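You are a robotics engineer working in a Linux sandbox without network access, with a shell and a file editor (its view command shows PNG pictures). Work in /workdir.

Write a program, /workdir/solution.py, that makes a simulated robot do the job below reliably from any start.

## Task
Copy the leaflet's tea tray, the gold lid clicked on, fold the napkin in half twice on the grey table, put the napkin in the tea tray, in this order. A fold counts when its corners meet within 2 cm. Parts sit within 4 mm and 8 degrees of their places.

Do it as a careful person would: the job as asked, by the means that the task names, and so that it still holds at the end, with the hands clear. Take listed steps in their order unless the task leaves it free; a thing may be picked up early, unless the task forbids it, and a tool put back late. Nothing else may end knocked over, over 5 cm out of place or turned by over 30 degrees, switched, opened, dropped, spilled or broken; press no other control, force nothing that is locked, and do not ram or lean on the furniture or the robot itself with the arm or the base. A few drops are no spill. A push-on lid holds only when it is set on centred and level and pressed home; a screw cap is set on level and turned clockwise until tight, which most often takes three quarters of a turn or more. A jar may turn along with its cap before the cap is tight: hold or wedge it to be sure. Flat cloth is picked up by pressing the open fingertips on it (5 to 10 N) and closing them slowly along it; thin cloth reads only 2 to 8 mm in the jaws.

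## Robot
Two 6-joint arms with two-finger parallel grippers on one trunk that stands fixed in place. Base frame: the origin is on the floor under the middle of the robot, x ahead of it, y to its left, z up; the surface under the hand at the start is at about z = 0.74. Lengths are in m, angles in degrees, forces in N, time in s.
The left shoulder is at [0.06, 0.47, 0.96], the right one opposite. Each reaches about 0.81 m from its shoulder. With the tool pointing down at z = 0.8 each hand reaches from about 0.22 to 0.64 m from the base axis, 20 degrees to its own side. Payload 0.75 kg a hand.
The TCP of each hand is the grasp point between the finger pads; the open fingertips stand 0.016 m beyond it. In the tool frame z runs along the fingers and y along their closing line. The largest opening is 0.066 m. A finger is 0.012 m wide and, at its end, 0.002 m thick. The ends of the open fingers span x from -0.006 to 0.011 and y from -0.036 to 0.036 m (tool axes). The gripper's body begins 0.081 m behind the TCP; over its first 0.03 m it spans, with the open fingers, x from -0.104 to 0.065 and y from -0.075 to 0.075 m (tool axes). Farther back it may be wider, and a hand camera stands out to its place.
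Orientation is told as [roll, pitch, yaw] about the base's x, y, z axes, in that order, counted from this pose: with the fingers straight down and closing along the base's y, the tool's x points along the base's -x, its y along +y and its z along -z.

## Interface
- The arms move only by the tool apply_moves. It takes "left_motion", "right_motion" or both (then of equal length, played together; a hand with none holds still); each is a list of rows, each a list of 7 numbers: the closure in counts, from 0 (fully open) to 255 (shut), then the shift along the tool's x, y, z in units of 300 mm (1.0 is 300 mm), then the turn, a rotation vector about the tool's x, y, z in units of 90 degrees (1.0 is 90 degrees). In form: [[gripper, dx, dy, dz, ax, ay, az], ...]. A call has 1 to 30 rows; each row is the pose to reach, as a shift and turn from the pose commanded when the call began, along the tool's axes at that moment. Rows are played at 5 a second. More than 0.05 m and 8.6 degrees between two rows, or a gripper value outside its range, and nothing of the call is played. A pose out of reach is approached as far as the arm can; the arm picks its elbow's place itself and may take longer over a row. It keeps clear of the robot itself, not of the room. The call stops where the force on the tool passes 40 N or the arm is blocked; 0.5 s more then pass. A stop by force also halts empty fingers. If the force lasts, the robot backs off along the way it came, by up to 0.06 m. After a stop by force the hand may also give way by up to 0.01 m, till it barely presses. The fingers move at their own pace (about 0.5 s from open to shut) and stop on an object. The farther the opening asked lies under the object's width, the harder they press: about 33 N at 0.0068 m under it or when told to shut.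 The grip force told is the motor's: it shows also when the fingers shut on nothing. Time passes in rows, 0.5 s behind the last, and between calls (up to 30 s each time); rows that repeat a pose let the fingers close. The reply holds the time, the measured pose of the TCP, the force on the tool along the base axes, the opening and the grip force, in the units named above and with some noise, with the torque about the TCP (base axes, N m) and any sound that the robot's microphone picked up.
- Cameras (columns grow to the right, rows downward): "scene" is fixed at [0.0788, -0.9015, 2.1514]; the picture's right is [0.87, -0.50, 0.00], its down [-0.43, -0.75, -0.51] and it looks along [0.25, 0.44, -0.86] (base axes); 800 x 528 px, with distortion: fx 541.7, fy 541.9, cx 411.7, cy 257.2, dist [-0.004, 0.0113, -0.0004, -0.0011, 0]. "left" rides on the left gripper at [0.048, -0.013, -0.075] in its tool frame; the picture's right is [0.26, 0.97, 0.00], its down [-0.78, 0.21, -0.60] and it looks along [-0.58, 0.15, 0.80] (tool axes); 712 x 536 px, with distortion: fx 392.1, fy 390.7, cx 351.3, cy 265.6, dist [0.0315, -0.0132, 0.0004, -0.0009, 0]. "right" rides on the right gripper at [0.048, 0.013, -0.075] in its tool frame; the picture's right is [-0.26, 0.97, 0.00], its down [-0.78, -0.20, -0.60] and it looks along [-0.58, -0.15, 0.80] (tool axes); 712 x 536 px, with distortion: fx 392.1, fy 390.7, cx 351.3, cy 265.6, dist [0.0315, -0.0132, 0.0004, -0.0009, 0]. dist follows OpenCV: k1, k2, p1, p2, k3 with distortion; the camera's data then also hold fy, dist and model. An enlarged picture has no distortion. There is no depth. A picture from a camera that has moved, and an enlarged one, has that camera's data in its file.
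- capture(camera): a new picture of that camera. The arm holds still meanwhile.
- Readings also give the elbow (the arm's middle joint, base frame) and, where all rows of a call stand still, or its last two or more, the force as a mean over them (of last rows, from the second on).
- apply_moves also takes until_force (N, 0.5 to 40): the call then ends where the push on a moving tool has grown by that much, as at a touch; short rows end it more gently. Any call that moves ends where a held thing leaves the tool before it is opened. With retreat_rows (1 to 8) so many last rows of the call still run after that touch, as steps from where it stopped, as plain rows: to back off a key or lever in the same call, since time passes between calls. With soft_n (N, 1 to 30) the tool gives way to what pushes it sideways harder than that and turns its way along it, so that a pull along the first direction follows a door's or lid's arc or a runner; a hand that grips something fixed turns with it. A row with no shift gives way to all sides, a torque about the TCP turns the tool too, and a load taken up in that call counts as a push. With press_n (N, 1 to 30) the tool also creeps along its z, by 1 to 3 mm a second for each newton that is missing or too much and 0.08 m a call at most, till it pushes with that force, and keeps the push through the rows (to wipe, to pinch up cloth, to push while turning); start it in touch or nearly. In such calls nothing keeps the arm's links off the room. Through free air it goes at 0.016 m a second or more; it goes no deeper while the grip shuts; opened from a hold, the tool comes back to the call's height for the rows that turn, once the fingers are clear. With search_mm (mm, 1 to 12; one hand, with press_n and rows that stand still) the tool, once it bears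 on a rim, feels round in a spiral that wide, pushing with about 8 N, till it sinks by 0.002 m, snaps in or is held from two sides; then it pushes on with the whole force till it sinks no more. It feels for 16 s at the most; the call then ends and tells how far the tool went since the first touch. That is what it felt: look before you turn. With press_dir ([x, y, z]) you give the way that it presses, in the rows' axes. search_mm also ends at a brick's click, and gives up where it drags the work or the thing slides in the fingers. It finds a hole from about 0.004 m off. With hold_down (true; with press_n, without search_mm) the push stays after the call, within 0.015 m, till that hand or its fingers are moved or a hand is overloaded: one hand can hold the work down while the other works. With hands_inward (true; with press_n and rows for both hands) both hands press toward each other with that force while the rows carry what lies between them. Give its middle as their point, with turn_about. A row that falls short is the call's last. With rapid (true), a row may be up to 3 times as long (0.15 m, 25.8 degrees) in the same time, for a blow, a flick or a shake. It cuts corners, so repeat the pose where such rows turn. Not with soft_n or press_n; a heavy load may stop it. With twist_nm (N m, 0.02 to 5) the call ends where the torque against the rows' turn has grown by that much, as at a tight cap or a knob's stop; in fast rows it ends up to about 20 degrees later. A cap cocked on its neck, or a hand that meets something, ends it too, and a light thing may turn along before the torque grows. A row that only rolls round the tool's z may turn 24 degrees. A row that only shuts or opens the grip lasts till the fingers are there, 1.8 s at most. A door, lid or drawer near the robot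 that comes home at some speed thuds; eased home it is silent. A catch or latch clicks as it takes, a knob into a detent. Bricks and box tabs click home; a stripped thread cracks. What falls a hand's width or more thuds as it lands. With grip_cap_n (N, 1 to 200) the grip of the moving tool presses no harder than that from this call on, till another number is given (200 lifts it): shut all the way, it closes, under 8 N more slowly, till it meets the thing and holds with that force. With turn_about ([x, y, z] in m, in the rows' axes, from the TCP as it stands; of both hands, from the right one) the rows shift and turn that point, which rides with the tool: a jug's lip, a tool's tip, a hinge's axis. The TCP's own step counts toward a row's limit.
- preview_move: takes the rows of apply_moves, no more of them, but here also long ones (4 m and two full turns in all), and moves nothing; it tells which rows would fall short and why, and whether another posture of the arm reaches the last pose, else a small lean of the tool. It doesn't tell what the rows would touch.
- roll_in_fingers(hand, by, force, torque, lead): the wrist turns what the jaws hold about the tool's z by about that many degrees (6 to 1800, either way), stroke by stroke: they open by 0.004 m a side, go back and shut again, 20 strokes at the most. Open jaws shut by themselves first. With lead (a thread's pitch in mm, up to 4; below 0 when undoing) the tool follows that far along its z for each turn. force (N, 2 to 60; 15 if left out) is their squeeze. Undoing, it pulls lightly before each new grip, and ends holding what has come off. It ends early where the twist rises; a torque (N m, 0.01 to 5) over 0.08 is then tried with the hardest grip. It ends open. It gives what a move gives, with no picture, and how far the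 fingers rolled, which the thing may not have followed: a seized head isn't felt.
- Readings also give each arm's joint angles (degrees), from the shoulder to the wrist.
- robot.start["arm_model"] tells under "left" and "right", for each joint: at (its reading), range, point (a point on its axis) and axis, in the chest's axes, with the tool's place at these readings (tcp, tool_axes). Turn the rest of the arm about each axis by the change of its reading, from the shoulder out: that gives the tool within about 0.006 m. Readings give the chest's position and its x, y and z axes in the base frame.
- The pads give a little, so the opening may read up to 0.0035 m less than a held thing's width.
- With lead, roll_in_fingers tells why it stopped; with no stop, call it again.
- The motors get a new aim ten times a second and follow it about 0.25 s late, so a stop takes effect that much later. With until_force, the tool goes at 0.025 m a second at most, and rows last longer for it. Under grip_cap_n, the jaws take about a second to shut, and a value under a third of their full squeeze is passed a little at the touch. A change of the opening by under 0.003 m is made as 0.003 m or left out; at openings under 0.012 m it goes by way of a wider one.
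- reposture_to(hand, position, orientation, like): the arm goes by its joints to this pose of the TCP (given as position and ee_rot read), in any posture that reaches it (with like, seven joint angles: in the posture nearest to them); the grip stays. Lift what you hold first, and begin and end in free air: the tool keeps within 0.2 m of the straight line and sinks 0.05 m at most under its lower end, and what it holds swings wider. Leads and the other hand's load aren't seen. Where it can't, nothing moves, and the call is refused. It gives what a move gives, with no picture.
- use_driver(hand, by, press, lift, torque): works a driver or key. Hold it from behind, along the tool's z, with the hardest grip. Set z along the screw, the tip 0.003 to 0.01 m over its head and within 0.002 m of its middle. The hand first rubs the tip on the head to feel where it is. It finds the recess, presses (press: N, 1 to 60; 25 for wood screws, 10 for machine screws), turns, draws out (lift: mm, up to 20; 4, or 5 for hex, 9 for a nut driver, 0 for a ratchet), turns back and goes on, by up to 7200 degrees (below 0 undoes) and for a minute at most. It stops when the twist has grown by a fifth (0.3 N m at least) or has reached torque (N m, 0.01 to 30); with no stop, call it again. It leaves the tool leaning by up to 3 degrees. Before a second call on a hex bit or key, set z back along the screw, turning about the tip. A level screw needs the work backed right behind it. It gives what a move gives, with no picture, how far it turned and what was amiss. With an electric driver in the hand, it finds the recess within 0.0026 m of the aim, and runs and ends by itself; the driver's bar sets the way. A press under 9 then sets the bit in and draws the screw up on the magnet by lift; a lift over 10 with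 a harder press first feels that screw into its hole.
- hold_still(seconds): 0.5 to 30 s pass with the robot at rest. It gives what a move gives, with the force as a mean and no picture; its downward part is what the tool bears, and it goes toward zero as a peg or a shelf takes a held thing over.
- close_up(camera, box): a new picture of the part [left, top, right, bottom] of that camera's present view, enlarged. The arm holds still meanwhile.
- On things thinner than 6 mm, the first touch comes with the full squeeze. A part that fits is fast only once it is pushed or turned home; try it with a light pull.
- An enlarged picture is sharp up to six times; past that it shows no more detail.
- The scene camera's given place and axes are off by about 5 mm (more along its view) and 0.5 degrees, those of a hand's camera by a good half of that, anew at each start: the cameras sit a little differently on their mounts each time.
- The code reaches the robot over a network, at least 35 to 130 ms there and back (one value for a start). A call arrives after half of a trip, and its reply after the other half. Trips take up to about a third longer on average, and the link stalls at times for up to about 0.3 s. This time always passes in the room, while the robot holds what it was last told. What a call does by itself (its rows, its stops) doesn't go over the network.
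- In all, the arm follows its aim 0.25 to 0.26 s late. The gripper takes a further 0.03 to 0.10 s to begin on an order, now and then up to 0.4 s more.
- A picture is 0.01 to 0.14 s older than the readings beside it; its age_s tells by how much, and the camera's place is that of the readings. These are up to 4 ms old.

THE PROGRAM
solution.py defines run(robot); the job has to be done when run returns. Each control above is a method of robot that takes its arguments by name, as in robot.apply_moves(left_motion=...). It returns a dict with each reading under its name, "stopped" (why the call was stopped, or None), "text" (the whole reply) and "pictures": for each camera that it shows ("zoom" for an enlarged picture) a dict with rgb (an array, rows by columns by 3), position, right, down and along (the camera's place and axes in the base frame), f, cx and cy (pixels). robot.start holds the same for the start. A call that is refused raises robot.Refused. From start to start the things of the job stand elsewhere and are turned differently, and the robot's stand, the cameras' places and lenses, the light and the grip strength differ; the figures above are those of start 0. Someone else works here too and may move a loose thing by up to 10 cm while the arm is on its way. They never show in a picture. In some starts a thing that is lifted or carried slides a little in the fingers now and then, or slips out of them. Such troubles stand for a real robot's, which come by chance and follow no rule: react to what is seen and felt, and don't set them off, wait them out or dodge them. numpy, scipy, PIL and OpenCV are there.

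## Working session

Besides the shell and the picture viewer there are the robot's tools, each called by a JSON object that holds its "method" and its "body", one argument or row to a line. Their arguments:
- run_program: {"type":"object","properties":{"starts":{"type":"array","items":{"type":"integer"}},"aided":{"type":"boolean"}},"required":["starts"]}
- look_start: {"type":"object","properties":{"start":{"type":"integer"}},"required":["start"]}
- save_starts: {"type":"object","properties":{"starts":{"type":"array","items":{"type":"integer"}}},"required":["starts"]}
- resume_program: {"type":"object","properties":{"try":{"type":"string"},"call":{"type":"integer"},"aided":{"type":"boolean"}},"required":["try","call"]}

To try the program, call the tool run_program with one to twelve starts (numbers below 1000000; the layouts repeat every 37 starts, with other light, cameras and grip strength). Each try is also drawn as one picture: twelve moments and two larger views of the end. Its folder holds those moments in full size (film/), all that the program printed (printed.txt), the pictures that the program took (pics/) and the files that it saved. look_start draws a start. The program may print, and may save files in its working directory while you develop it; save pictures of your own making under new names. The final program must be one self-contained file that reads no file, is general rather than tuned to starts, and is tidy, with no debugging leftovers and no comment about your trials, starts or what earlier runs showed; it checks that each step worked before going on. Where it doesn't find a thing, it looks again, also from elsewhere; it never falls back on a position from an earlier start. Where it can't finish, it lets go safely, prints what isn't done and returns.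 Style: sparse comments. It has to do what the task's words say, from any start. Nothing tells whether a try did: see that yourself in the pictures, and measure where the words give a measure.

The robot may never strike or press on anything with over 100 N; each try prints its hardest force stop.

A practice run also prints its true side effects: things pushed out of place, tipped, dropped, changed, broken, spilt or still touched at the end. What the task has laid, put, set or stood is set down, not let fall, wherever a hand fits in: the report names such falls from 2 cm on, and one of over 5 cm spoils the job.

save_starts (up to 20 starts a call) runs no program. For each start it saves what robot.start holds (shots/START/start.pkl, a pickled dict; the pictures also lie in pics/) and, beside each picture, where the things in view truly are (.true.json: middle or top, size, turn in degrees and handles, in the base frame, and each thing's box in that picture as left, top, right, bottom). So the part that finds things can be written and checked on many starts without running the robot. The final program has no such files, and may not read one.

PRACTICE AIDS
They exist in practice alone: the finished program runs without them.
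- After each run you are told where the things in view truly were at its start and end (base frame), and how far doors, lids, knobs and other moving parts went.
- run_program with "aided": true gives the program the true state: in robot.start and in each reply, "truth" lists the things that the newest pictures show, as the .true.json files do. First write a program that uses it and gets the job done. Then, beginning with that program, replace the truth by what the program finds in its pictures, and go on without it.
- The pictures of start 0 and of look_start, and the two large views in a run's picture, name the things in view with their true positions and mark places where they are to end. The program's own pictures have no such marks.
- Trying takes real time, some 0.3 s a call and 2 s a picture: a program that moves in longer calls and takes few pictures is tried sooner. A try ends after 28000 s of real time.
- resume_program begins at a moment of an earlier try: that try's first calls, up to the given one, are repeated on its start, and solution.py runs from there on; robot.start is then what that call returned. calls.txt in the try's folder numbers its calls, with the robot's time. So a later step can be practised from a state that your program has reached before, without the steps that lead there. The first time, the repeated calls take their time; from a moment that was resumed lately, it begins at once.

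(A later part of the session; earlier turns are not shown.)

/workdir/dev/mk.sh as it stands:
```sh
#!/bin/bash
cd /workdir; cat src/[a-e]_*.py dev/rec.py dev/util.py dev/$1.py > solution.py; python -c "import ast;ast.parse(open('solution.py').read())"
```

```bash
cd /workdir && cat dev/t_j2.py && dev/mk.sh t_j2 && wc -l solution.py
```

```text
V={}
class N5(Napkin):
    def fold_once(self, poses, crease, y):
        half = norm(self.left.tips() - self.right.tips()) / 2 + 0.0015
        self.lift(self.arms, 0.02)
        glide([{arm: arm.tilted(at(arm.tips(), TABLE_Z + 0.187), poses[arm][1], X) for arm in self.arms}], 0.012)

        def pose(ahead, height, tilt=0.0):
            up = {arm: max(V['tilt1'] * arm.outward, 0) * min(height / 0.15, 1) for arm in self.arms}
            return {arm: arm.tilted(np.array([crease - 0.215 + ahead, y + arm.outward * half, self.floor[arm] + height + up[arm]]),
                                    about_y(np.radians(tilt)) @ hand_axes(-90 * arm.outward, 14), -X) for arm in self.arms}

        way = np.array([(0, 0.165), (0.085, 0.151), (0.125, 0.122), (0.17, 0.072), (0.215, 0.014)])
        glide([pose(0, 0.185), pose(*way[0])], 0.012)
        run = np.r_[0, np.cumsum(norm(np.diff(way, axis=0)))]
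        marks = np.r_[np.linspace(0, run[-1] - 0.012, 1 + int(np.ceil((run[-1] - 0.012) / 0.04)))[1:], run[-1] - 0.003, run[-1]]
        stops = [pose(np.interp(s, run, way[:, 0]), np.interp(s, run, way[:, 1]), 8 * max(2 * s / run[-1] - 1, 0)) for s in marks]
        send({arm: arm.aims_for([arm.drawn_in(tips - axes @ PINCH, axes) for tips, axes in (stop[arm] for stop in stops)]) for arm in self.arms}, rapid=True)
        send({arm: [arm.aim] for arm in self.arms}, [0.018])
        glide([pose(0.239, 0.018, 8), pose(0.243, 0.04)], 0.008)
        for arm in self.arms:
            arm.open_to(FULL_OPENING)
            arm.resync()

    def together(self, tips, axes, wish=0):
        for angle in sorted(range(-60, 61), key=lambda a: abs(a - wish)):
            poses = {arm: (tips[arm], turn(np.radians([angle, 0, 0])) @ axes[arm]) for arm in self.arms}
            if all(arm.reaches(p - a @ PINCH, a, 0.004) for arm, (p, a) in poses.items()):
                self.tilt = angle
                return poses
        raise Trouble('no tilt')

    def strip(self, mid):
        o = self.look_at(self.right, mid + box_corners((-.086, -.172), (.086, -.02)), 30, Outline(self.bench.tray)); self.bench.park(self.right)
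        self.look_at(self.left, mid + box_corners((-.086, -.02), (.086, .172)), 0, o)
        c = o.corners(); along = unit(c[2] + c[3] - c[0] - c[1]); across = turned(along, -90)
        rel = o.rim - c.mean(0); a, b = rel @ across, rel @ along
        def middle(side):
            edge = np.median(a[(abs(b) < 0.03) & (a * side > 0)])
            ends = b[abs(a - edge + side * 0.028) < 0.008]
            LOG('  length', side, round(np.ptp(ends) * 1000))
            return c.mean(0) + edge * across + (ends.max() + ends.min()) / 2 * along
        near, far = middle(-1), middle(1)
        LOG('  bulge', round(((c[0] + c[3]) / 2 - near) @ across * 1000, 1), 'crease', round(((c[1] + c[2]) / 2 - far) @ across * 1000, 1), 'width', round((far - near) @ across * 1000), 'skew', round((far - near) @ along * 1000, 1))
        return c, near, far, along, across

    def insets(self, arm):
        view = arm.look()
        place, axes = view.tool
        corners = [place + axes @ [0.0086, side * (view.opening / 2 + 0.001), 0.015] for side in (-1, 1)]
        return [edge_beyond(view, corner[:2], unit(axes[:2, 0]), corner[2], 0.007) for corner in corners]

    def fold_again(self, c, near, far, along, across):
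        L, R = self.left, self.right
        hd = heading_of(across)
        poses = {L: (far - V['li'] * across + V['dl'] * along, hand_axes(hd, 6)), R: (near + (V['in'] + 0.0022) * across + V['dr'] * along, hand_axes(hd + 2, 40))}
        self.approach(poses, 0.053, 0.025)
        d = edge_beyond(R.look(), near, -across, self.floor[R], 0.02); LOG('  edge seen', d and round(d * 1000, 1))
        poses[R] = poses[R][0] - (d or 0) * across, poses[R][1]
        forces = {R: 7, L: 9}
        self.touch_down(poses, forces)
        LOG('  inset', ' '.join(str(e and round(float(e) * 1000, 1)) for e in self.insets(R)))
        LOG('  pressed', [((a.tips()[:2] - poses[a][0]) * 1000).round(1).tolist() for a in self.arms])
        self.work_jaws(forces, 0)
        R.look(); GAPS('2 pinched'); LOG('  open', [arm.read('opening') for arm in self.arms], [((a.tips()[:2] - poses[a][0]) * 1000).round(1).tolist() for a in self.arms])
        half = norm(L.tips() - R.tips()) / 2 + V['t2']; mid = np.array([R.tips()[0] + half, (L.tips() + R.tips())[1] / 2])
        self.lift(self.arms, 0.02)

        def pose(y, height, wish=0):
            leans, wishes, poses = {R: 40, L: np.interp(y, (0.02, 0.12), (16, 6))}, {R: wish * V['rt'], L: wish * 10}, {}
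            for arm in self.arms:
                tips = np.array([mid[0] + arm.outward * half, y, self.floor[arm] + height])
                poses[arm] = arm.tilted(tips, turn(np.radians([wishes[arm], 0, 0])) @ hand_axes(0, leans[arm]), Y)
            self.tilt = [round(np.degrees(np.arcsin(poses[arm][1][2, 1]))) for arm in self.arms]
            return poses
        glide([pose(mid[1], 0.05), pose(mid[1] + 0.01, 0.12), pose(mid[1] + 0.02, 0.19)], 0.012)
        ZOOM(at(mid, .85), .12); R.look(); GAPS('2 hang0'); LOG('  open', [arm.read('opening') for arm in self.arms], self.tilt)
        end = V['end']
        way = np.array([(0, 0.166), (0.075, 0.152), (0.115, 0.125), (0.16, 0.075), (0.215, V['h'])])
        glide([pose(end + 0.215, 0.186), pose(end + 0.215, 0.166)], 0.012); t0 = self.tilt
        for arm in self.arms:
            arm.resync()
        run = np.r_[0, np.cumsum(norm(np.diff(way, axis=0)))]
        marks = np.r_[np.linspace(0, run[-1] - 0.012, 1 + int(np.ceil((run[-1] - 0.012) / 0.045)))[1:], run[-1] - 0.003, run[-1]]
        stops = [pose(end + 0.215 - np.interp(s, run, way[:, 0]), np.interp(s, run, way[:, 1]), s / run[-1]) for s in marks]
        send({arm: arm.aims_for([arm.drawn_in(tips - ax @ PINCH, ax) for tips, ax in (stop[arm] for stop in stops)]) for arm in self.arms}, rapid=True)
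        ZOOM(np.array([mid[0], .08, .75]), .12); GAPS('2 laid'); LOG('  tilts', t0, self.tilt)
        self.base = (L.tips() + R.tips())[:2] / 2
        if V['stand']:
            glide([pose(end + 0.004, 0.009, 1)], 0.004)
            self.base = (L.tips() + R.tips())[:2] / 2
            send({arm: [arm.aim] for arm in self.arms}, [0.024])
            glide([pose(end + 0.004, 0.05)], 0.008)
        else:
            send({arm: [arm.aim] for arm in self.arms}, [0.018])
            glide([pose(end - 0.02, 0.024, 1), pose(end - 0.024, 0.045)], 0.008)
        for arm in self.arms:
            arm.open_to(FULL_OPENING)
            arm.resync()
        glide([{arm: (arm.tips() + [0.03 * arm.outward, 0.05 * arm.outward, 0.05], arm.pose()[1]) for arm in self.arms}], 0.025)
        for arm in self.arms:
            self.bench.park(arm)
        return np.array([mid[0], end + 0.065])

    @staticmethod
    def work_jaws(forces, opening, still=(0, 0), pace=0.0052, extra=0.002):
        for _ in range(5):
            start = max(arm.read("opening") for arm in forces)
            end = max(opening, 0.014)
            widths = np.r_[np.linspace(start, end, 2 + int(abs(start - end) / pace)) if abs(start - end) > 0.004 else [], opening]
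            shifts = (start - np.r_[widths[1:], opening]) / 2 + extra * np.sign(start - opening)
            poses = {arm: forward(arm.side, arm.aim) for arm in forces}
            plans = {arm: [inverse(arm.side, place + shift * at(still, 0), axes) for shift in shifts] for arm, (place, axes) in poses.items()}
            if not send(plans, widths)["stopped"]:
                break
            for arm in forces:
                arm.open_to(min(other.read("opening") for other in forces))
            press(forces)
        for arm in forces:
            arm.open_to(opening)

    def put_in_tray(self, outline):
        arm, tray, corners, depth = self.right, self.bench.tray, outline.corners(), V['depth']
        along = unit(corners[1] - corners[0])
        inward, crease = turned(along, 90), corners[:2].mean(0)
        band = (outline.rim[abs((outline.rim - crease) @ along) < 0.02] - crease) @ inward
        point = crease + (np.median(band[band < 0.08]) + depth / 2 - 0.008) * inward
        opening = depth + 0.016
        LOG('  crease from base', round((point - (depth / 2 - 0.008) * inward - self.base) @ inward * 1000, 1))
        if V['stand']:
            along, inward, opening = X, Y, 0.056
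            point = np.array([crease[0], self.base[1] + V['stand'] - opening / 2])
        poses = {arm: (point, turn(at(along, 0) * np.radians(2)) @ hand_axes(heading_of(along), 20))}
        self.approach(poses, opening, 0.045)
        arm.look()
        self.touch_down({arm: poses[arm]}, {arm: V['F']})
        arm.look(); inner = arm.tips()[:2] + inward * arm.read('opening') / 2
        self.work_jaws({arm: V['F']}, 0, inward, extra=V['extra'])
        LOG('PINCH 3', arm.read('opening'), 'inner moved', ((arm.tips()[:2] + inward * arm.read('opening') / 2 - inner) * 1000).round(1)); arm.look(); GAPS('3 pinched')
        self.lift([arm], 0.02)
        basin = tray.place + tray.axes @ at(BASIN.mean(0), 0)

        def pose(y, height, roll):
            return {arm: arm.tilted(basin + tray.axes @ [0.012, y, height], turn(np.radians([roll, 0, 0])) @ hand_axes(0, 8), Y)}

        end = -0.085; r0, r1 = V['rolls']
        self.lift([arm], V['H'] - 0.002, -0.01 * inward)
        arm.look(); GAPS('3 lifted'); LOG('  open', arm.read('opening'))
        glide([pose(min(TRAY_HALF[1] + 0.03, arm.tips()[1] - basin[1] - 0.05), V['H'], r0), pose(TRAY_HALF[1] - 0.06, V['H'] + 0.003, r0), pose(end + 0.04, V['H'] - 0.002, r0), pose(end, 0.02, r1)], 0.01)
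        arm.look(); GAPS('3 laid')
        arm.set_opening(0.018)
        glide([pose(end - 0.025, 0.03, r1), pose(end - 0.035, 0.08, r1)], 0.008)
        arm.open_to(FULL_OPENING)
        guess = basin[:2] + [0.012 - 0.06, end + 0.15]
        self.bench.travel(arm, self.bench.view_pose(arm, at(guess, 0.75), 0.17, -20)); arm.resync()
        view = arm.look(); GAPS('IN TRAY'); LOG('SPREAD TRAY', SPREAD())
        self.floor[arm] = basin[2] + 0.009
        k = OWN()
        shift = np.array([0.012, 0.018]) if k is None else (k[3] - k[0])[:2] - [0.004, 0.002]
        steps = np.arange(-0.04, 0.04, 0.0005)
        points = guess + np.linspace(-0.008, 0.008, 9)[:, None, None] * X + steps[:, None] * Y
        colours = view.sample(view.project(np.dstack([points, np.full(points.shape[:2], basin[2] + 0.008)])))
        red = np.log((colours[..., 0] + 5) / (colours[..., 1] + 5)).mean(0)
        fall = np.array([red[i - 8:i].mean() - red[i:i + 8].mean() for i in range(8, len(red) - 8)])
        edge = guess + steps[8 + np.argmax(fall)] * Y
        LOG('  edge', ((edge - guess) * 1000).round(1), 'fall', fall.max().round(2), 'shift', (shift * 1000).round(1))
        if shift[1] > 0.005:
            way = turned(Y, np.clip(heading_of(shift) - 90, -35, 0))
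            amount = min(shift @ way, 0.03)
            anchor = edge - 0.004 * Y + 0.05 * way[0] * X
            opening = 0.056
            poses = {arm: (anchor - opening / 2 * way, hand_axes(heading_of(way) - 90, 6))}
            self.approach(poses, opening, 0.03)
            self.touch_down(poses, {arm: V['Fa']})
            arm.look()
            self.work_jaws({arm: V['Fa']}, opening - amount, way, extra=0.001)
            arm.look(); GAPS('RUBBED')
            self.lift([arm], 0.04)
            arm.open_to(FULL_OPENING)
            self.bench.travel(arm, self.bench.view_pose(arm, at(guess, 0.75), 0.17, -20))
            arm.look()
        GAPS('END'); LOG('SPREAD END', SPREAD())

def main(robot):
    global GAPS,NAP,ZOOM,SPREAD,OWN
    def OWN(): return own(robot)
    def GAPS(tag): gaps(robot,tag)
    def NAP(): nap(robot,'  ')
    def ZOOM(p,h): zoom_at(robot,p,h)
    def SPREAD(): return spread(robot)
    k=variant(robot)
    row=[(12,0,30,0,5),(12,0,10,12,5),(16,0,30,0,8),(16,0,10,18,8),(12,-2,30,0,3),(12,-2,10,12,3),(16,-2,30,0,5),(16,-2,10,18,5),(12,2,30,0,8),(12,2,10,18,8),(16,2,30,0,3),(16,2,10,12,3)][k]
    V.update(li=.016,dl=.002,dr=.001,F=9,H=.033,rolls=(5,15),tilt1=0,end=.02,h=.016,t2=row[1]/1000,rt=row[2],stand=row[3]/1000,Fa=row[4],depth=.03,extra=.003); V['in']=row[0]/1000; LOG('VARIANT',row)
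    b=prepare(robot); N=N5(b); R,L=b.right,b.left
    c=N.survey([(.45,.1),(.45,-.1)]).corners() if own(robot) is None else own(robot)[[1,2,3,0],:2]
    N.fold_once(N.pinch_midline(c),.445,.05); N.withdraw(); mid=np.array([.385,.05])
    if hasattr(robot,'nap') and isinstance(robot.nap,np.ndarray): rect(mid,.086,.1715)
    st=N.strip(mid); GAPS('FOLD 1')
    mid=N.fold_again(*st)
    if hasattr(robot,'nap') and isinstance(robot.nap,np.ndarray): rect(mid,.086,.086)
    o=N.look_at(R,mid+box_corners((-.1,-.1),(.1,.1)),60,Outline(b.tray)); GAPS('FOLD 2'); LOG('SPREAD',spread(robot))
    ZOOM(at(mid,.75),.12)
    N.put_in_tray(o)
1892 solution.py
```

{"method": "run_program", "body": {
  "starts": [12,49,86,123,160,197,234,271,308,345,382,419],
  "aided": true
}}

```text
start 12: the program ran to its end; ended at 212 s after 109 calls; force stops 0; side effects: none; picture: runs/043_start12/film.png
truly, at the start (base frame, m): small tea cup middle [0.302, 0.528, 0.767], turned -171.0 degrees; small tea cup middle [0.642, 0.343, 0.767], turned 64.0 degrees; honey pot middle [0.728, 0.306, 0.777], turned -121.0 degrees; honey pot lid middle [0.284, 0.393, 0.754], turned 155.0 degrees; tea caddy middle [0.428, 0.483, 0.773], turned 168.0 degrees; tea strainer middle [0.464, 0.576, 0.754], turned -94.0 degrees; caddy lid middle [0.5, 0.399, 0.748], turned -68.0 degrees; napkin middle [0.458, 0.088, 0.74], its own corners [[0.283, 0.267, 0.741], [0.283, -0.077, 0.741], [0.624, -0.084, 0.741], [0.625, 0.26, 0.741]], 100% lying open; grey table top [0.585, 0.06, 0.74], turned -90.0 degrees; tea tray top [0.396, -0.285, 0.746], turned -90.0 degrees; tea tray middle [0.44, -0.285, 0.749], turned -90.0 degrees
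truly, at the end (base frame, m): small tea cup middle [0.302, 0.528, 0.767], turned -171.0 degrees; small tea cup middle [0.642, 0.343, 0.767], turned 64.0 degrees; honey pot middle [0.728, 0.306, 0.777], turned -121.0 degrees; honey pot lid middle [0.284, 0.393, 0.754], turned 155.0 degrees; tea caddy middle [0.428, 0.483, 0.773], turned 168.0 degrees; tea strainer middle [0.464, 0.576, 0.754], turned -94.0 degrees; caddy lid middle [0.5, 0.399, 0.748], turned -68.0 degrees; napkin middle [0.388, -0.323, 0.751], its own corners [[0.276, -0.275, 0.766], [0.307, -0.261, 0.747], [0.303, -0.27, 0.747], [0.287, -0.263, 0.751]], 27% lying open; grey table top [0.585, 0.06, 0.74], turned -90.0 degrees; tea tray top [0.396, -0.285, 0.746], turned -90.0 degrees; tea tray middle [0.44, -0.285, 0.749], turned -90.0 degrees; tea tray leaflet middle [0.783, -0.22, 0.873], turned -79.0 degrees

start 49: the program ran to its end; ended at 202 s after 103 calls; force stops 0; side effects: none; picture: runs/043_start49/film.png
truly, at the start (base frame, m): small tea cup middle [0.302, 0.528, 0.767], turned -171.0 degrees; small tea cup middle [0.642, 0.343, 0.767], turned 64.0 degrees; honey pot middle [0.728, 0.306, 0.777], turned -121.0 degrees; honey pot lid middle [0.284, 0.393, 0.754], turned 155.0 degrees; tea caddy middle [0.428, 0.483, 0.773], turned 168.0 degrees; tea strainer middle [0.464, 0.576, 0.754], turned -94.0 degrees; caddy lid middle [0.5, 0.399, 0.748], turned -68.0 degrees; napkin middle [0.458, 0.088, 0.74], its own corners [[0.283, 0.267, 0.741], [0.283, -0.077, 0.741], [0.624, -0.084, 0.741], [0.625, 0.26, 0.741]], 100% lying open; grey table top [0.585, 0.06, 0.74], turned -90.0 degrees; tea tray top [0.396, -0.285, 0.746], turned -90.0 degrees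; tea tray middle [0.44, -0.285, 0.749], turned -90.0 degrees
truly, at the end (base frame, m): small tea cup middle [0.302, 0.528, 0.767], turned -171.0 degrees; small tea cup middle [0.642, 0.343, 0.767], turned 64.0 degrees; honey pot middle [0.728, 0.306, 0.777], turned -121.0 degrees; honey pot lid middle [0.284, 0.393, 0.754], turned 155.0 degrees; tea caddy middle [0.428, 0.483, 0.773], turned 168.0 degrees; tea strainer middle [0.464, 0.576, 0.754], turned -94.0 degrees; caddy lid middle [0.5, 0.399, 0.748], turned -68.0 degrees; napkin middle [0.385, -0.298, 0.75], its own corners [[0.283, -0.244, 0.761], [0.298, -0.241, 0.747], [0.295, -0.229, 0.747], [0.299, -0.226, 0.75]], 27% lying open; grey table top [0.585, 0.06, 0.74], turned -90.0 degrees; tea tray top [0.396, -0.285, 0.746], turned -90.0 degrees; tea tray middle [0.44, -0.285, 0.749], turned -90.0 degrees; tea tray leaflet middle [0.783, -0.22, 0.873], turned -79.0 degrees

start 86: the program ran to its end; ended at 220 s after 117 calls; force stops 1, the hardest at 44 N; side effects: none; picture: runs/043_start86/film.png
truly, at the start (base frame, m): small tea cup middle [0.302, 0.528, 0.767], turned -171.0 degrees; small tea cup middle [0.642, 0.343, 0.767], turned 64.0 degrees; honey pot middle [0.728, 0.306, 0.777], turned -121.0 degrees; honey pot lid middle [0.284, 0.393, 0.754], turned 155.0 degrees; tea caddy middle [0.428, 0.484, 0.773], turned 168.0 degrees; tea strainer middle [0.464, 0.576, 0.754], turned -94.0 degrees; caddy lid middle [0.5, 0.4, 0.748], turned -68.0 degrees; napkin middle [0.458, 0.088, 0.74], its own corners [[0.283, 0.267, 0.741], [0.283, -0.076, 0.741], [0.624, -0.083, 0.741], [0.624, 0.26, 0.741]], 100% lying open; grey table top [0.585, 0.06, 0.74],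 turned -90.0 degrees; tea tray top [0.397, -0.285, 0.746], turned -90.0 degrees; tea tray middle [0.44, -0.285, 0.749], turned -90.0 degrees
truly, at the end (base frame, m): small tea cup middle [0.302, 0.528, 0.767], turned -171.0 degrees; small tea cup middle [0.642, 0.343, 0.767], turned 64.0 degrees; honey pot middle [0.728, 0.306, 0.777], turned -121.0 degrees; honey pot lid middle [0.284, 0.393, 0.754], turned 155.0 degrees; tea caddy middle [0.428, 0.484, 0.773], turned 168.0 degrees; tea strainer middle [0.464, 0.576, 0.754], turned -94.0 degrees; caddy lid middle [0.5, 0.4, 0.748], turned -68.0 degrees; napkin middle [0.438, 0.108, 0.752], its own corners [[0.449, 0.21, 0.752], [0.403, 0.141, 0.741], [0.476, 0.133, 0.741], [0.483, 0.221, 0.762]], 25% lying open; grey table top [0.585, 0.06, 0.74], turned -90.0 degrees; tea tray top [0.396, -0.285, 0.746], turned -90.0 degrees; tea tray middle [0.44, -0.285, 0.749], turned -90.0 degrees; tea tray leaflet middle [0.783, -0.22, 0.873], turned -79.0 degrees

start 123: the program ran to its end; ended at 207 s after 105 calls; force stops 0; side effects: none; picture: runs/043_start123/film.png
truly, at the start (base frame, m): small tea cup middle [0.302, 0.528, 0.767], turned -171.0 degrees; small tea cup middle [0.642, 0.343, 0.767], turned 64.0 degrees; honey pot middle [0.728, 0.306, 0.777], turned -121.0 degrees; honey pot lid middle [0.284, 0.393, 0.754], turned 155.0 degrees; tea caddy middle [0.428, 0.483, 0.773], turned 168.0 degrees; tea strainer middle [0.464, 0.576, 0.754], turned -94.0 degrees; caddy lid middle [0.5, 0.399, 0.748], turned -68.0 degrees; napkin middle [0.458, 0.088, 0.74], its own corners [[0.283, 0.267, 0.741], [0.283, -0.077, 0.741], [0.624, -0.084, 0.741], [0.625, 0.26, 0.741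]], 100% lying open; grey table top [0.585, 0.06, 0.74], turned -90.0 degrees; tea tray top [0.396, -0.285, 0.746], turned -90.0 degrees; tea tray middle [0.44, -0.285, 0.749], turned -90.0 degrees
truly, at the end (base frame, m): small tea cup middle [0.302, 0.528, 0.767], turned -171.0 degrees; small tea cup middle [0.642, 0.343, 0.767], turned 64.0 degrees; honey pot middle [0.728, 0.306, 0.777], turned -121.0 degrees; honey pot lid middle [0.284, 0.393, 0.754], turned 155.0 degrees; tea caddy middle [0.428, 0.483, 0.773], turned 168.0 degrees; tea strainer middle [0.464, 0.576, 0.754], turned -94.0 degrees; caddy lid middle [0.5, 0.399, 0.748], turned -68.0 degrees; napkin middle [0.42, -0.28, 0.754], its own corners [[0.353, -0.197, 0.751], [0.378, -0.199, 0.747], [0.417, -0.158, 0.747], [0.403, -0.158, 0.747]], 28% lying open; grey table top [0.585, 0.06, 0.74], turned -90.0 degrees; tea tray top [0.396, -0.285, 0.746], turned -90.0 degrees; tea tray middle [0.44, -0.285, 0.749], turned -90.0 degrees; tea tray leaflet middle [0.783, -0.22, 0.873], turned -79.0 degrees

start 160: the program ran to its end; ended at 214 s after 107 calls; force stops 0; side effects: none; picture: runs/043_start160/film.png
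truly, at the start (base frame, m): small tea cup middle [0.302, 0.528, 0.767], turned -171.0 degrees; small tea cup middle [0.642, 0.343, 0.767], turned 64.0 degrees; honey pot middle [0.728, 0.306, 0.777], turned -121.0 degrees; honey pot lid middle [0.284, 0.393, 0.754], turned 155.0 degrees; tea caddy middle [0.428, 0.484, 0.773], turned 168.0 degrees; tea strainer middle [0.464, 0.576, 0.754], turned -94.0 degrees; caddy lid middle [0.5, 0.4, 0.748], turned -68.0 degrees; napkin middle [0.458, 0.088, 0.74], its own corners [[0.283, 0.267, 0.741], [0.283, -0.076, 0.741], [0.624, -0.083, 0.741], [0.624, 0.26, 0.741]], 100% lying open; grey table top [0.585, 0.06, 0.74], turned -90.0 degrees; tea tray top [0.397, -0.285, 0.746], turned -90.0 degrees; tea tray middle [0.44, -0.285, 0.749], turned -90.0 degrees
truly, at the end (base frame, m): small tea cup middle [0.302, 0.528, 0.767], turned -171.0 degrees; small tea cup middle [0.642, 0.343, 0.767], turned 64.0 degrees; honey pot middle [0.728, 0.306, 0.777], turned -121.0 degrees; honey pot lid middle [0.284, 0.393, 0.754], turned 155.0 degrees; tea caddy middle [0.428, 0.484, 0.773], turned 168.0 degrees; tea strainer middle [0.464, 0.576, 0.754], turned -94.0 degrees; caddy lid middle [0.5, 0.4, 0.748], turned -68.0 degrees; napkin middle [0.402, -0.296, 0.75], its own corners [[0.303, -0.229, 0.747], [0.329, -0.214, 0.747], [0.331, -0.211, 0.747], [0.335, -0.208, 0.748]], 26% lying open; grey table top [0.585, 0.06, 0.74], turned -90.0 degrees; tea tray top [0.397, -0.285, 0.746], turned -90.0 degrees; tea tray middle [0.44, -0.285, 0.749], turned -90.0 degrees; tea tray leaflet middle [0.783, -0.22, 0.873], turned -79.0 degrees

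start 197: the program ran to its end; ended at 197 s after 103 calls; force stops 0; side effects: none; picture: runs/043_start197/film.png
truly, at the start (base frame, m): small tea cup middle [0.302, 0.528, 0.767], turned -171.0 degrees; small tea cup middle [0.642, 0.343, 0.767], turned 64.0 degrees; honey pot middle [0.728, 0.306, 0.777], turned -121.0 degrees; honey pot lid middle [0.284, 0.393, 0.754], turned 155.0 degrees; tea caddy middle [0.428, 0.484, 0.773], turned 168.0 degrees; tea strainer middle [0.464, 0.576, 0.754], turned -94.0 degrees; caddy lid middle [0.5, 0.4, 0.748], turned -68.0 degrees; napkin middle [0.458, 0.088, 0.74], its own corners [[0.283, 0.267, 0.741], [0.283, -0.076, 0.741], [0.624, -0.083, 0.741], [0.624, 0.26, 0.741]], 100% lying open; grey table top [0.585, 0.06, 0.74], turned -90.0 degrees; tea tray top [0.397, -0.285, 0.746], turned -90.0 degrees; tea tray middle [0.44, -0.285, 0.749], turned -90.0 degrees
truly, at the end (base frame, m): small tea cup middle [0.302, 0.528, 0.767], turned -171.0 degrees; small tea cup middle [0.642, 0.343, 0.767], turned 64.0 degrees; honey pot middle [0.728, 0.306, 0.777], turned -121.0 degrees; honey pot lid middle [0.284, 0.393, 0.754], turned 155.0 degrees; tea caddy middle [0.428, 0.484, 0.773], turned 168.0 degrees; tea strainer middle [0.464, 0.576, 0.754], turned -94.0 degrees; caddy lid middle [0.5, 0.4, 0.748], turned -68.0 degrees; napkin middle [0.38, -0.298, 0.751], its own corners [[0.278, -0.239, 0.763], [0.305, -0.232, 0.747], [0.3, -0.225, 0.748], [0.288, -0.227, 0.755]], 26% lying open; grey table top [0.585, 0.06, 0.74], turned -90.0 degrees; tea tray top [0.397, -0.285, 0.746], turned -90.0 degrees; tea tray middle [0.44, -0.285, 0.749], turned -90.0 degrees; tea tray leaflet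 middle [0.783, -0.22, 0.873], turned -79.0 degrees

start 234: the program ran to its end; ended at 194 s after 102 calls; force stops 0; side effects: none; picture: runs/043_start234/film.png
truly, at the start (base frame, m): small tea cup middle [0.302, 0.528, 0.767], turned -171.0 degrees; small tea cup middle [0.642, 0.343, 0.767], turned 64.0 degrees; honey pot middle [0.728, 0.306, 0.777], turned -121.0 degrees; honey pot lid middle [0.284, 0.393, 0.754], turned 155.0 degrees; tea caddy middle [0.428, 0.483, 0.773], turned 168.0 degrees; tea strainer middle [0.464, 0.576, 0.754], turned -94.0 degrees; caddy lid middle [0.5, 0.399, 0.748], turned -68.0 degrees; napkin middle [0.458, 0.088, 0.74], its own corners [[0.283, 0.267, 0.741], [0.283, -0.077, 0.741], [0.624, -0.084, 0.741], [0.625, 0.26, 0.741]], 100% lying open; grey table top [0.585, 0.06, 0.74], turned -90.0 degrees; tea tray top [0.396, -0.285, 0.746], turned -90.0 degrees; tea tray middle [0.44, -0.285, 0.749], turned -90.0 degrees
truly, at the end (base frame, m): small tea cup middle [0.302, 0.528, 0.767], turned -171.0 degrees; small tea cup middle [0.642, 0.343, 0.767], turned 64.0 degrees; honey pot middle [0.728, 0.306, 0.777], turned -121.0 degrees; honey pot lid middle [0.284, 0.393, 0.754], turned 155.0 degrees; tea caddy middle [0.428, 0.483, 0.773], turned 168.0 degrees; caddy lid middle [0.5, 0.399, 0.748], turned -68.0 degrees; napkin middle [0.416, -0.285, 0.754], its own corners [[0.296, -0.244, 0.75], [0.308, -0.268, 0.747], [0.512, -0.158, 0.759], [0.341, -0.176, 0.747]], 39% lying open; grey table top [0.585, 0.06, 0.74], turned -90.0 degrees; tea tray top [0.396, -0.285, 0.746], turned -90.0 degrees; tea tray middle [0.44, -0.285, 0.749], turned -90.0 degrees; tea tray leaflet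 middle [0.783, -0.22, 0.873], turned -79.0 degrees

start 271: the program ran to its end; ended at 180 s after 91 calls; force stops 0; side effects: none; picture: runs/043_start271/film.png
truly, at the start (base frame, m): small tea cup middle [0.302, 0.528, 0.767], turned -171.0 degrees; small tea cup middle [0.642, 0.343, 0.767], turned 64.0 degrees; honey pot middle [0.728, 0.306, 0.777], turned -121.0 degrees; honey pot lid middle [0.284, 0.393, 0.754], turned 155.0 degrees; tea caddy middle [0.428, 0.483, 0.773], turned 168.0 degrees; tea strainer middle [0.464, 0.576, 0.754], turned -94.0 degrees; caddy lid middle [0.5, 0.399, 0.748], turned -68.0 degrees; napkin middle [0.458, 0.088, 0.74], its own corners [[0.283, 0.267, 0.741], [0.283, -0.077, 0.741], [0.624, -0.084, 0.741], [0.625, 0.26, 0.741]], 100% lying open; grey table top [0.585, 0.06, 0.74], turned -90.0 degrees; tea tray top [0.396, -0.285, 0.746], turned -90.0 degrees; tea tray middle [0.44, -0.285, 0.749], turned -90.0 degrees
truly, at the end (base frame, m): small tea cup middle [0.302, 0.528, 0.767], turned -171.0 degrees; small tea cup middle [0.642, 0.343, 0.767], turned 64.0 degrees; honey pot middle [0.728, 0.306, 0.777], turned -121.0 degrees; honey pot lid middle [0.284, 0.393, 0.754], turned 155.0 degrees; tea caddy middle [0.428, 0.483, 0.773], turned 168.0 degrees; tea strainer middle [0.464, 0.576, 0.754], turned -94.0 degrees; caddy lid middle [0.5, 0.399, 0.748], turned -68.0 degrees; napkin middle [0.396, -0.317, 0.752], its own corners [[0.319, -0.229, 0.748], [0.313, -0.254, 0.747], [0.314, -0.236, 0.747], [0.33, -0.228, 0.747]], 25% lying open; grey table top [0.585, 0.06, 0.74], turned -90.0 degrees; tea tray top [0.396, -0.285, 0.746], turned -90.0 degrees; tea tray middle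 [0.44, -0.285, 0.749], turned -90.0 degrees; tea tray leaflet middle [0.783, -0.22, 0.873], turned -79.0 degrees

start 308: the program ran to its end; ended at 199 s after 103 calls; force stops 0; side effects: none; picture: runs/043_start308/film.png
truly, at the start (base frame, m): small tea cup middle [0.302, 0.528, 0.767], turned -171.0 degrees; small tea cup middle [0.642, 0.343, 0.767], turned 64.0 degrees; honey pot middle [0.728, 0.306, 0.777], turned -121.0 degrees; tea caddy middle [0.428, 0.483, 0.773], turned 168.0 degrees; tea strainer middle [0.464, 0.576, 0.754], turned -94.0 degrees; caddy lid middle [0.5, 0.399, 0.748], turned -68.0 degrees; napkin middle [0.458, 0.088, 0.74], its own corners [[0.283, 0.267, 0.741], [0.283, -0.077, 0.741], [0.624, -0.084, 0.741], [0.625, 0.26, 0.741]], 100% lying open; grey table top [0.585, 0.06, 0.74], turned -90.0 degrees; tea tray top [0.396, -0.285, 0.746], turned -90.0 degrees
truly, at the end (base frame, m): small tea cup middle [0.302, 0.528, 0.767], turned -171.0 degrees; small tea cup middle [0.642, 0.343, 0.767], turned 64.0 degrees; honey pot middle [0.728, 0.306, 0.777], turned -121.0 degrees; honey pot lid middle [0.284, 0.393, 0.754], turned 155.0 degrees; tea caddy middle [0.428, 0.483, 0.773], turned 168.0 degrees; tea strainer middle [0.464, 0.576, 0.754], turned -94.0 degrees; caddy lid middle [0.5, 0.399, 0.748], turned -68.0 degrees; napkin middle [0.391, -0.306, 0.753], its own corners [[0.287, -0.248, 0.748], [0.307, -0.263, 0.746], [0.301, -0.237, 0.747], [0.294, -0.238, 0.747]], 25% lying open; grey table top [0.585, 0.06, 0.74], turned -90.0 degrees; tea tray top [0.396, -0.285, 0.746], turned -90.0 degrees; tea tray middle [0.44, -0.285, 0.749], turned -90.0 degrees; tea tray leaflet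 middle [0.783, -0.22, 0.873], turned -79.0 degrees

start 345: the program ran to its end; ended at 210 s after 98 calls; force stops 0; side effects: none; picture: runs/043_start345/film.png
truly, at the start (base frame, m): small tea cup middle [0.302, 0.528, 0.767], turned -171.0 degrees; small tea cup middle [0.642, 0.343, 0.767], turned 64.0 degrees; honey pot middle [0.728, 0.306, 0.777], turned -121.0 degrees; honey pot lid middle [0.284, 0.393, 0.754], turned 155.0 degrees; tea caddy middle [0.428, 0.483, 0.773], turned 168.0 degrees; tea strainer middle [0.464, 0.576, 0.754], turned -94.0 degrees; caddy lid middle [0.5, 0.399, 0.748], turned -68.0 degrees; napkin middle [0.458, 0.088, 0.74], its own corners [[0.283, 0.267, 0.741], [0.283, -0.077, 0.741], [0.624, -0.084, 0.741], [0.625, 0.26, 0.741]], 100% lying open; grey table top [0.585, 0.06, 0.74], turned -90.0 degrees; tea tray top [0.396, -0.285, 0.746], turned -90.0 degrees
truly, at the end (base frame, m): small tea cup middle [0.302, 0.528, 0.767], turned -171.0 degrees; small tea cup middle [0.642, 0.343, 0.767], turned 64.0 degrees; honey pot middle [0.728, 0.306, 0.777], turned -121.0 degrees; honey pot lid middle [0.284, 0.393, 0.754], turned 155.0 degrees; tea caddy middle [0.428, 0.483, 0.773], turned 168.0 degrees; tea strainer middle [0.464, 0.576, 0.754], turned -94.0 degrees; caddy lid middle [0.5, 0.399, 0.748], turned -68.0 degrees; napkin middle [0.403, -0.314, 0.751], its own corners [[0.319, -0.228, 0.749], [0.327, -0.234, 0.747], [0.335, -0.22, 0.747], [0.333, -0.225, 0.747]], 27% lying open; grey table top [0.585, 0.06, 0.74], turned -90.0 degrees; tea tray top [0.396, -0.285, 0.746], turned -90.0 degrees; tea tray middle [0.44, -0.285, 0.749], turned -90.0 degrees; tea tray leaflet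 middle [0.783, -0.22, 0.873], turned -79.0 degrees

start 382: the program ran to its end; ended at 198 s after 101 calls; force stops 0; side effects: none; picture: runs/043_start382/film.png
truly, at the start (base frame, m): small tea cup middle [0.302, 0.528, 0.767], turned -171.0 degrees; small tea cup middle [0.642, 0.343, 0.767], turned 64.0 degrees; honey pot middle [0.728, 0.306, 0.777], turned -121.0 degrees; honey pot lid middle [0.284, 0.393, 0.754], turned 155.0 degrees; tea caddy middle [0.428, 0.483, 0.773], turned 168.0 degrees; tea strainer middle [0.464, 0.576, 0.754], turned -94.0 degrees; caddy lid middle [0.5, 0.399, 0.748], turned -68.0 degrees; napkin middle [0.458, 0.088, 0.74], its own corners [[0.283, 0.267, 0.741], [0.283, -0.077, 0.741], [0.624, -0.084, 0.741], [0.625, 0.26, 0.741]], 100% lying open; grey table top [0.585, 0.06, 0.74], turned -90.0 degrees; tea tray top [0.396, -0.285, 0.746], turned -90.0 degrees; tea tray middle [0.44, -0.285, 0.749], turned -90.0 degrees
truly, at the end (base frame, m): small tea cup middle [0.302, 0.528, 0.767], turned -171.0 degrees; small tea cup middle [0.642, 0.343, 0.767], turned 64.0 degrees; honey pot middle [0.728, 0.306, 0.777], turned -121.0 degrees; honey pot lid middle [0.284, 0.393, 0.754], turned 155.0 degrees; tea caddy middle [0.428, 0.483, 0.773], turned 168.0 degrees; tea strainer middle [0.464, 0.576, 0.754], turned -94.0 degrees; caddy lid middle [0.5, 0.399, 0.748], turned -68.0 degrees; napkin middle [0.398, -0.275, 0.752], its own corners [[0.324, -0.189, 0.747], [0.328, -0.206, 0.747], [0.353, -0.166, 0.747], [0.343, -0.165, 0.747]], 28% lying open; grey table top [0.585, 0.06, 0.74], turned -90.0 degrees; tea tray top [0.396, -0.285, 0.746], turned -90.0 degrees; tea tray middle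 [0.44, -0.285, 0.749], turned -90.0 degrees; tea tray leaflet middle [0.783, -0.22, 0.873], turned -79.0 degrees

start 419: the program ran to its end; ended at 205 s after 104 calls; force stops 0; side effects: none; picture: runs/043_start419/film.png
truly, at the start (base frame, m): small tea cup middle [0.302, 0.528, 0.767], turned -171.0 degrees; small tea cup middle [0.642, 0.343, 0.767], turned 64.0 degrees; honey pot middle [0.728, 0.306, 0.777], turned -121.0 degrees; honey pot lid middle [0.284, 0.393, 0.754], turned 155.0 degrees; tea caddy middle [0.428, 0.483, 0.773], turned 168.0 degrees; tea strainer middle [0.464, 0.576, 0.754], turned -94.0 degrees; caddy lid middle [0.5, 0.399, 0.748], turned -68.0 degrees; napkin middle [0.458, 0.088, 0.74], its own corners [[0.283, 0.267, 0.741], [0.283, -0.077, 0.741], [0.624, -0.084, 0.741], [0.625, 0.26, 0.741]], 100% lying open; grey table top [0.585, 0.06, 0.74], turned -90.0 degrees; tea tray top [0.396, -0.285, 0.746], turned -90.0 degrees; tea tray middle [0.44, -0.285, 0.749], turned -90.0 degrees
truly, at the end (base frame, m): small tea cup middle [0.302, 0.528, 0.767], turned -171.0 degrees; small tea cup middle [0.642, 0.343, 0.767], turned 64.0 degrees; honey pot middle [0.728, 0.306, 0.777], turned -121.0 degrees; honey pot lid middle [0.284, 0.393, 0.754], turned 155.0 degrees; tea caddy middle [0.428, 0.483, 0.773], turned 168.0 degrees; tea strainer middle [0.464, 0.576, 0.754], turned -94.0 degrees; caddy lid middle [0.5, 0.399, 0.748], turned -68.0 degrees; napkin middle [0.409, -0.288, 0.751], its own corners [[0.291, -0.244, 0.747], [0.326, -0.215, 0.747], [0.378, -0.174, 0.747], [0.39, -0.169, 0.747]], 33% lying open; grey table top [0.585, 0.06, 0.74], turned -90.0 degrees; tea tray top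 [0.396, -0.285, 0.746], turned -90.0 degrees; tea tray middle [0.44, -0.285, 0.749], turned -90.0 degrees; tea tray leaflet middle [0.783, -0.22, 0.873], turned -79.0 degrees
```

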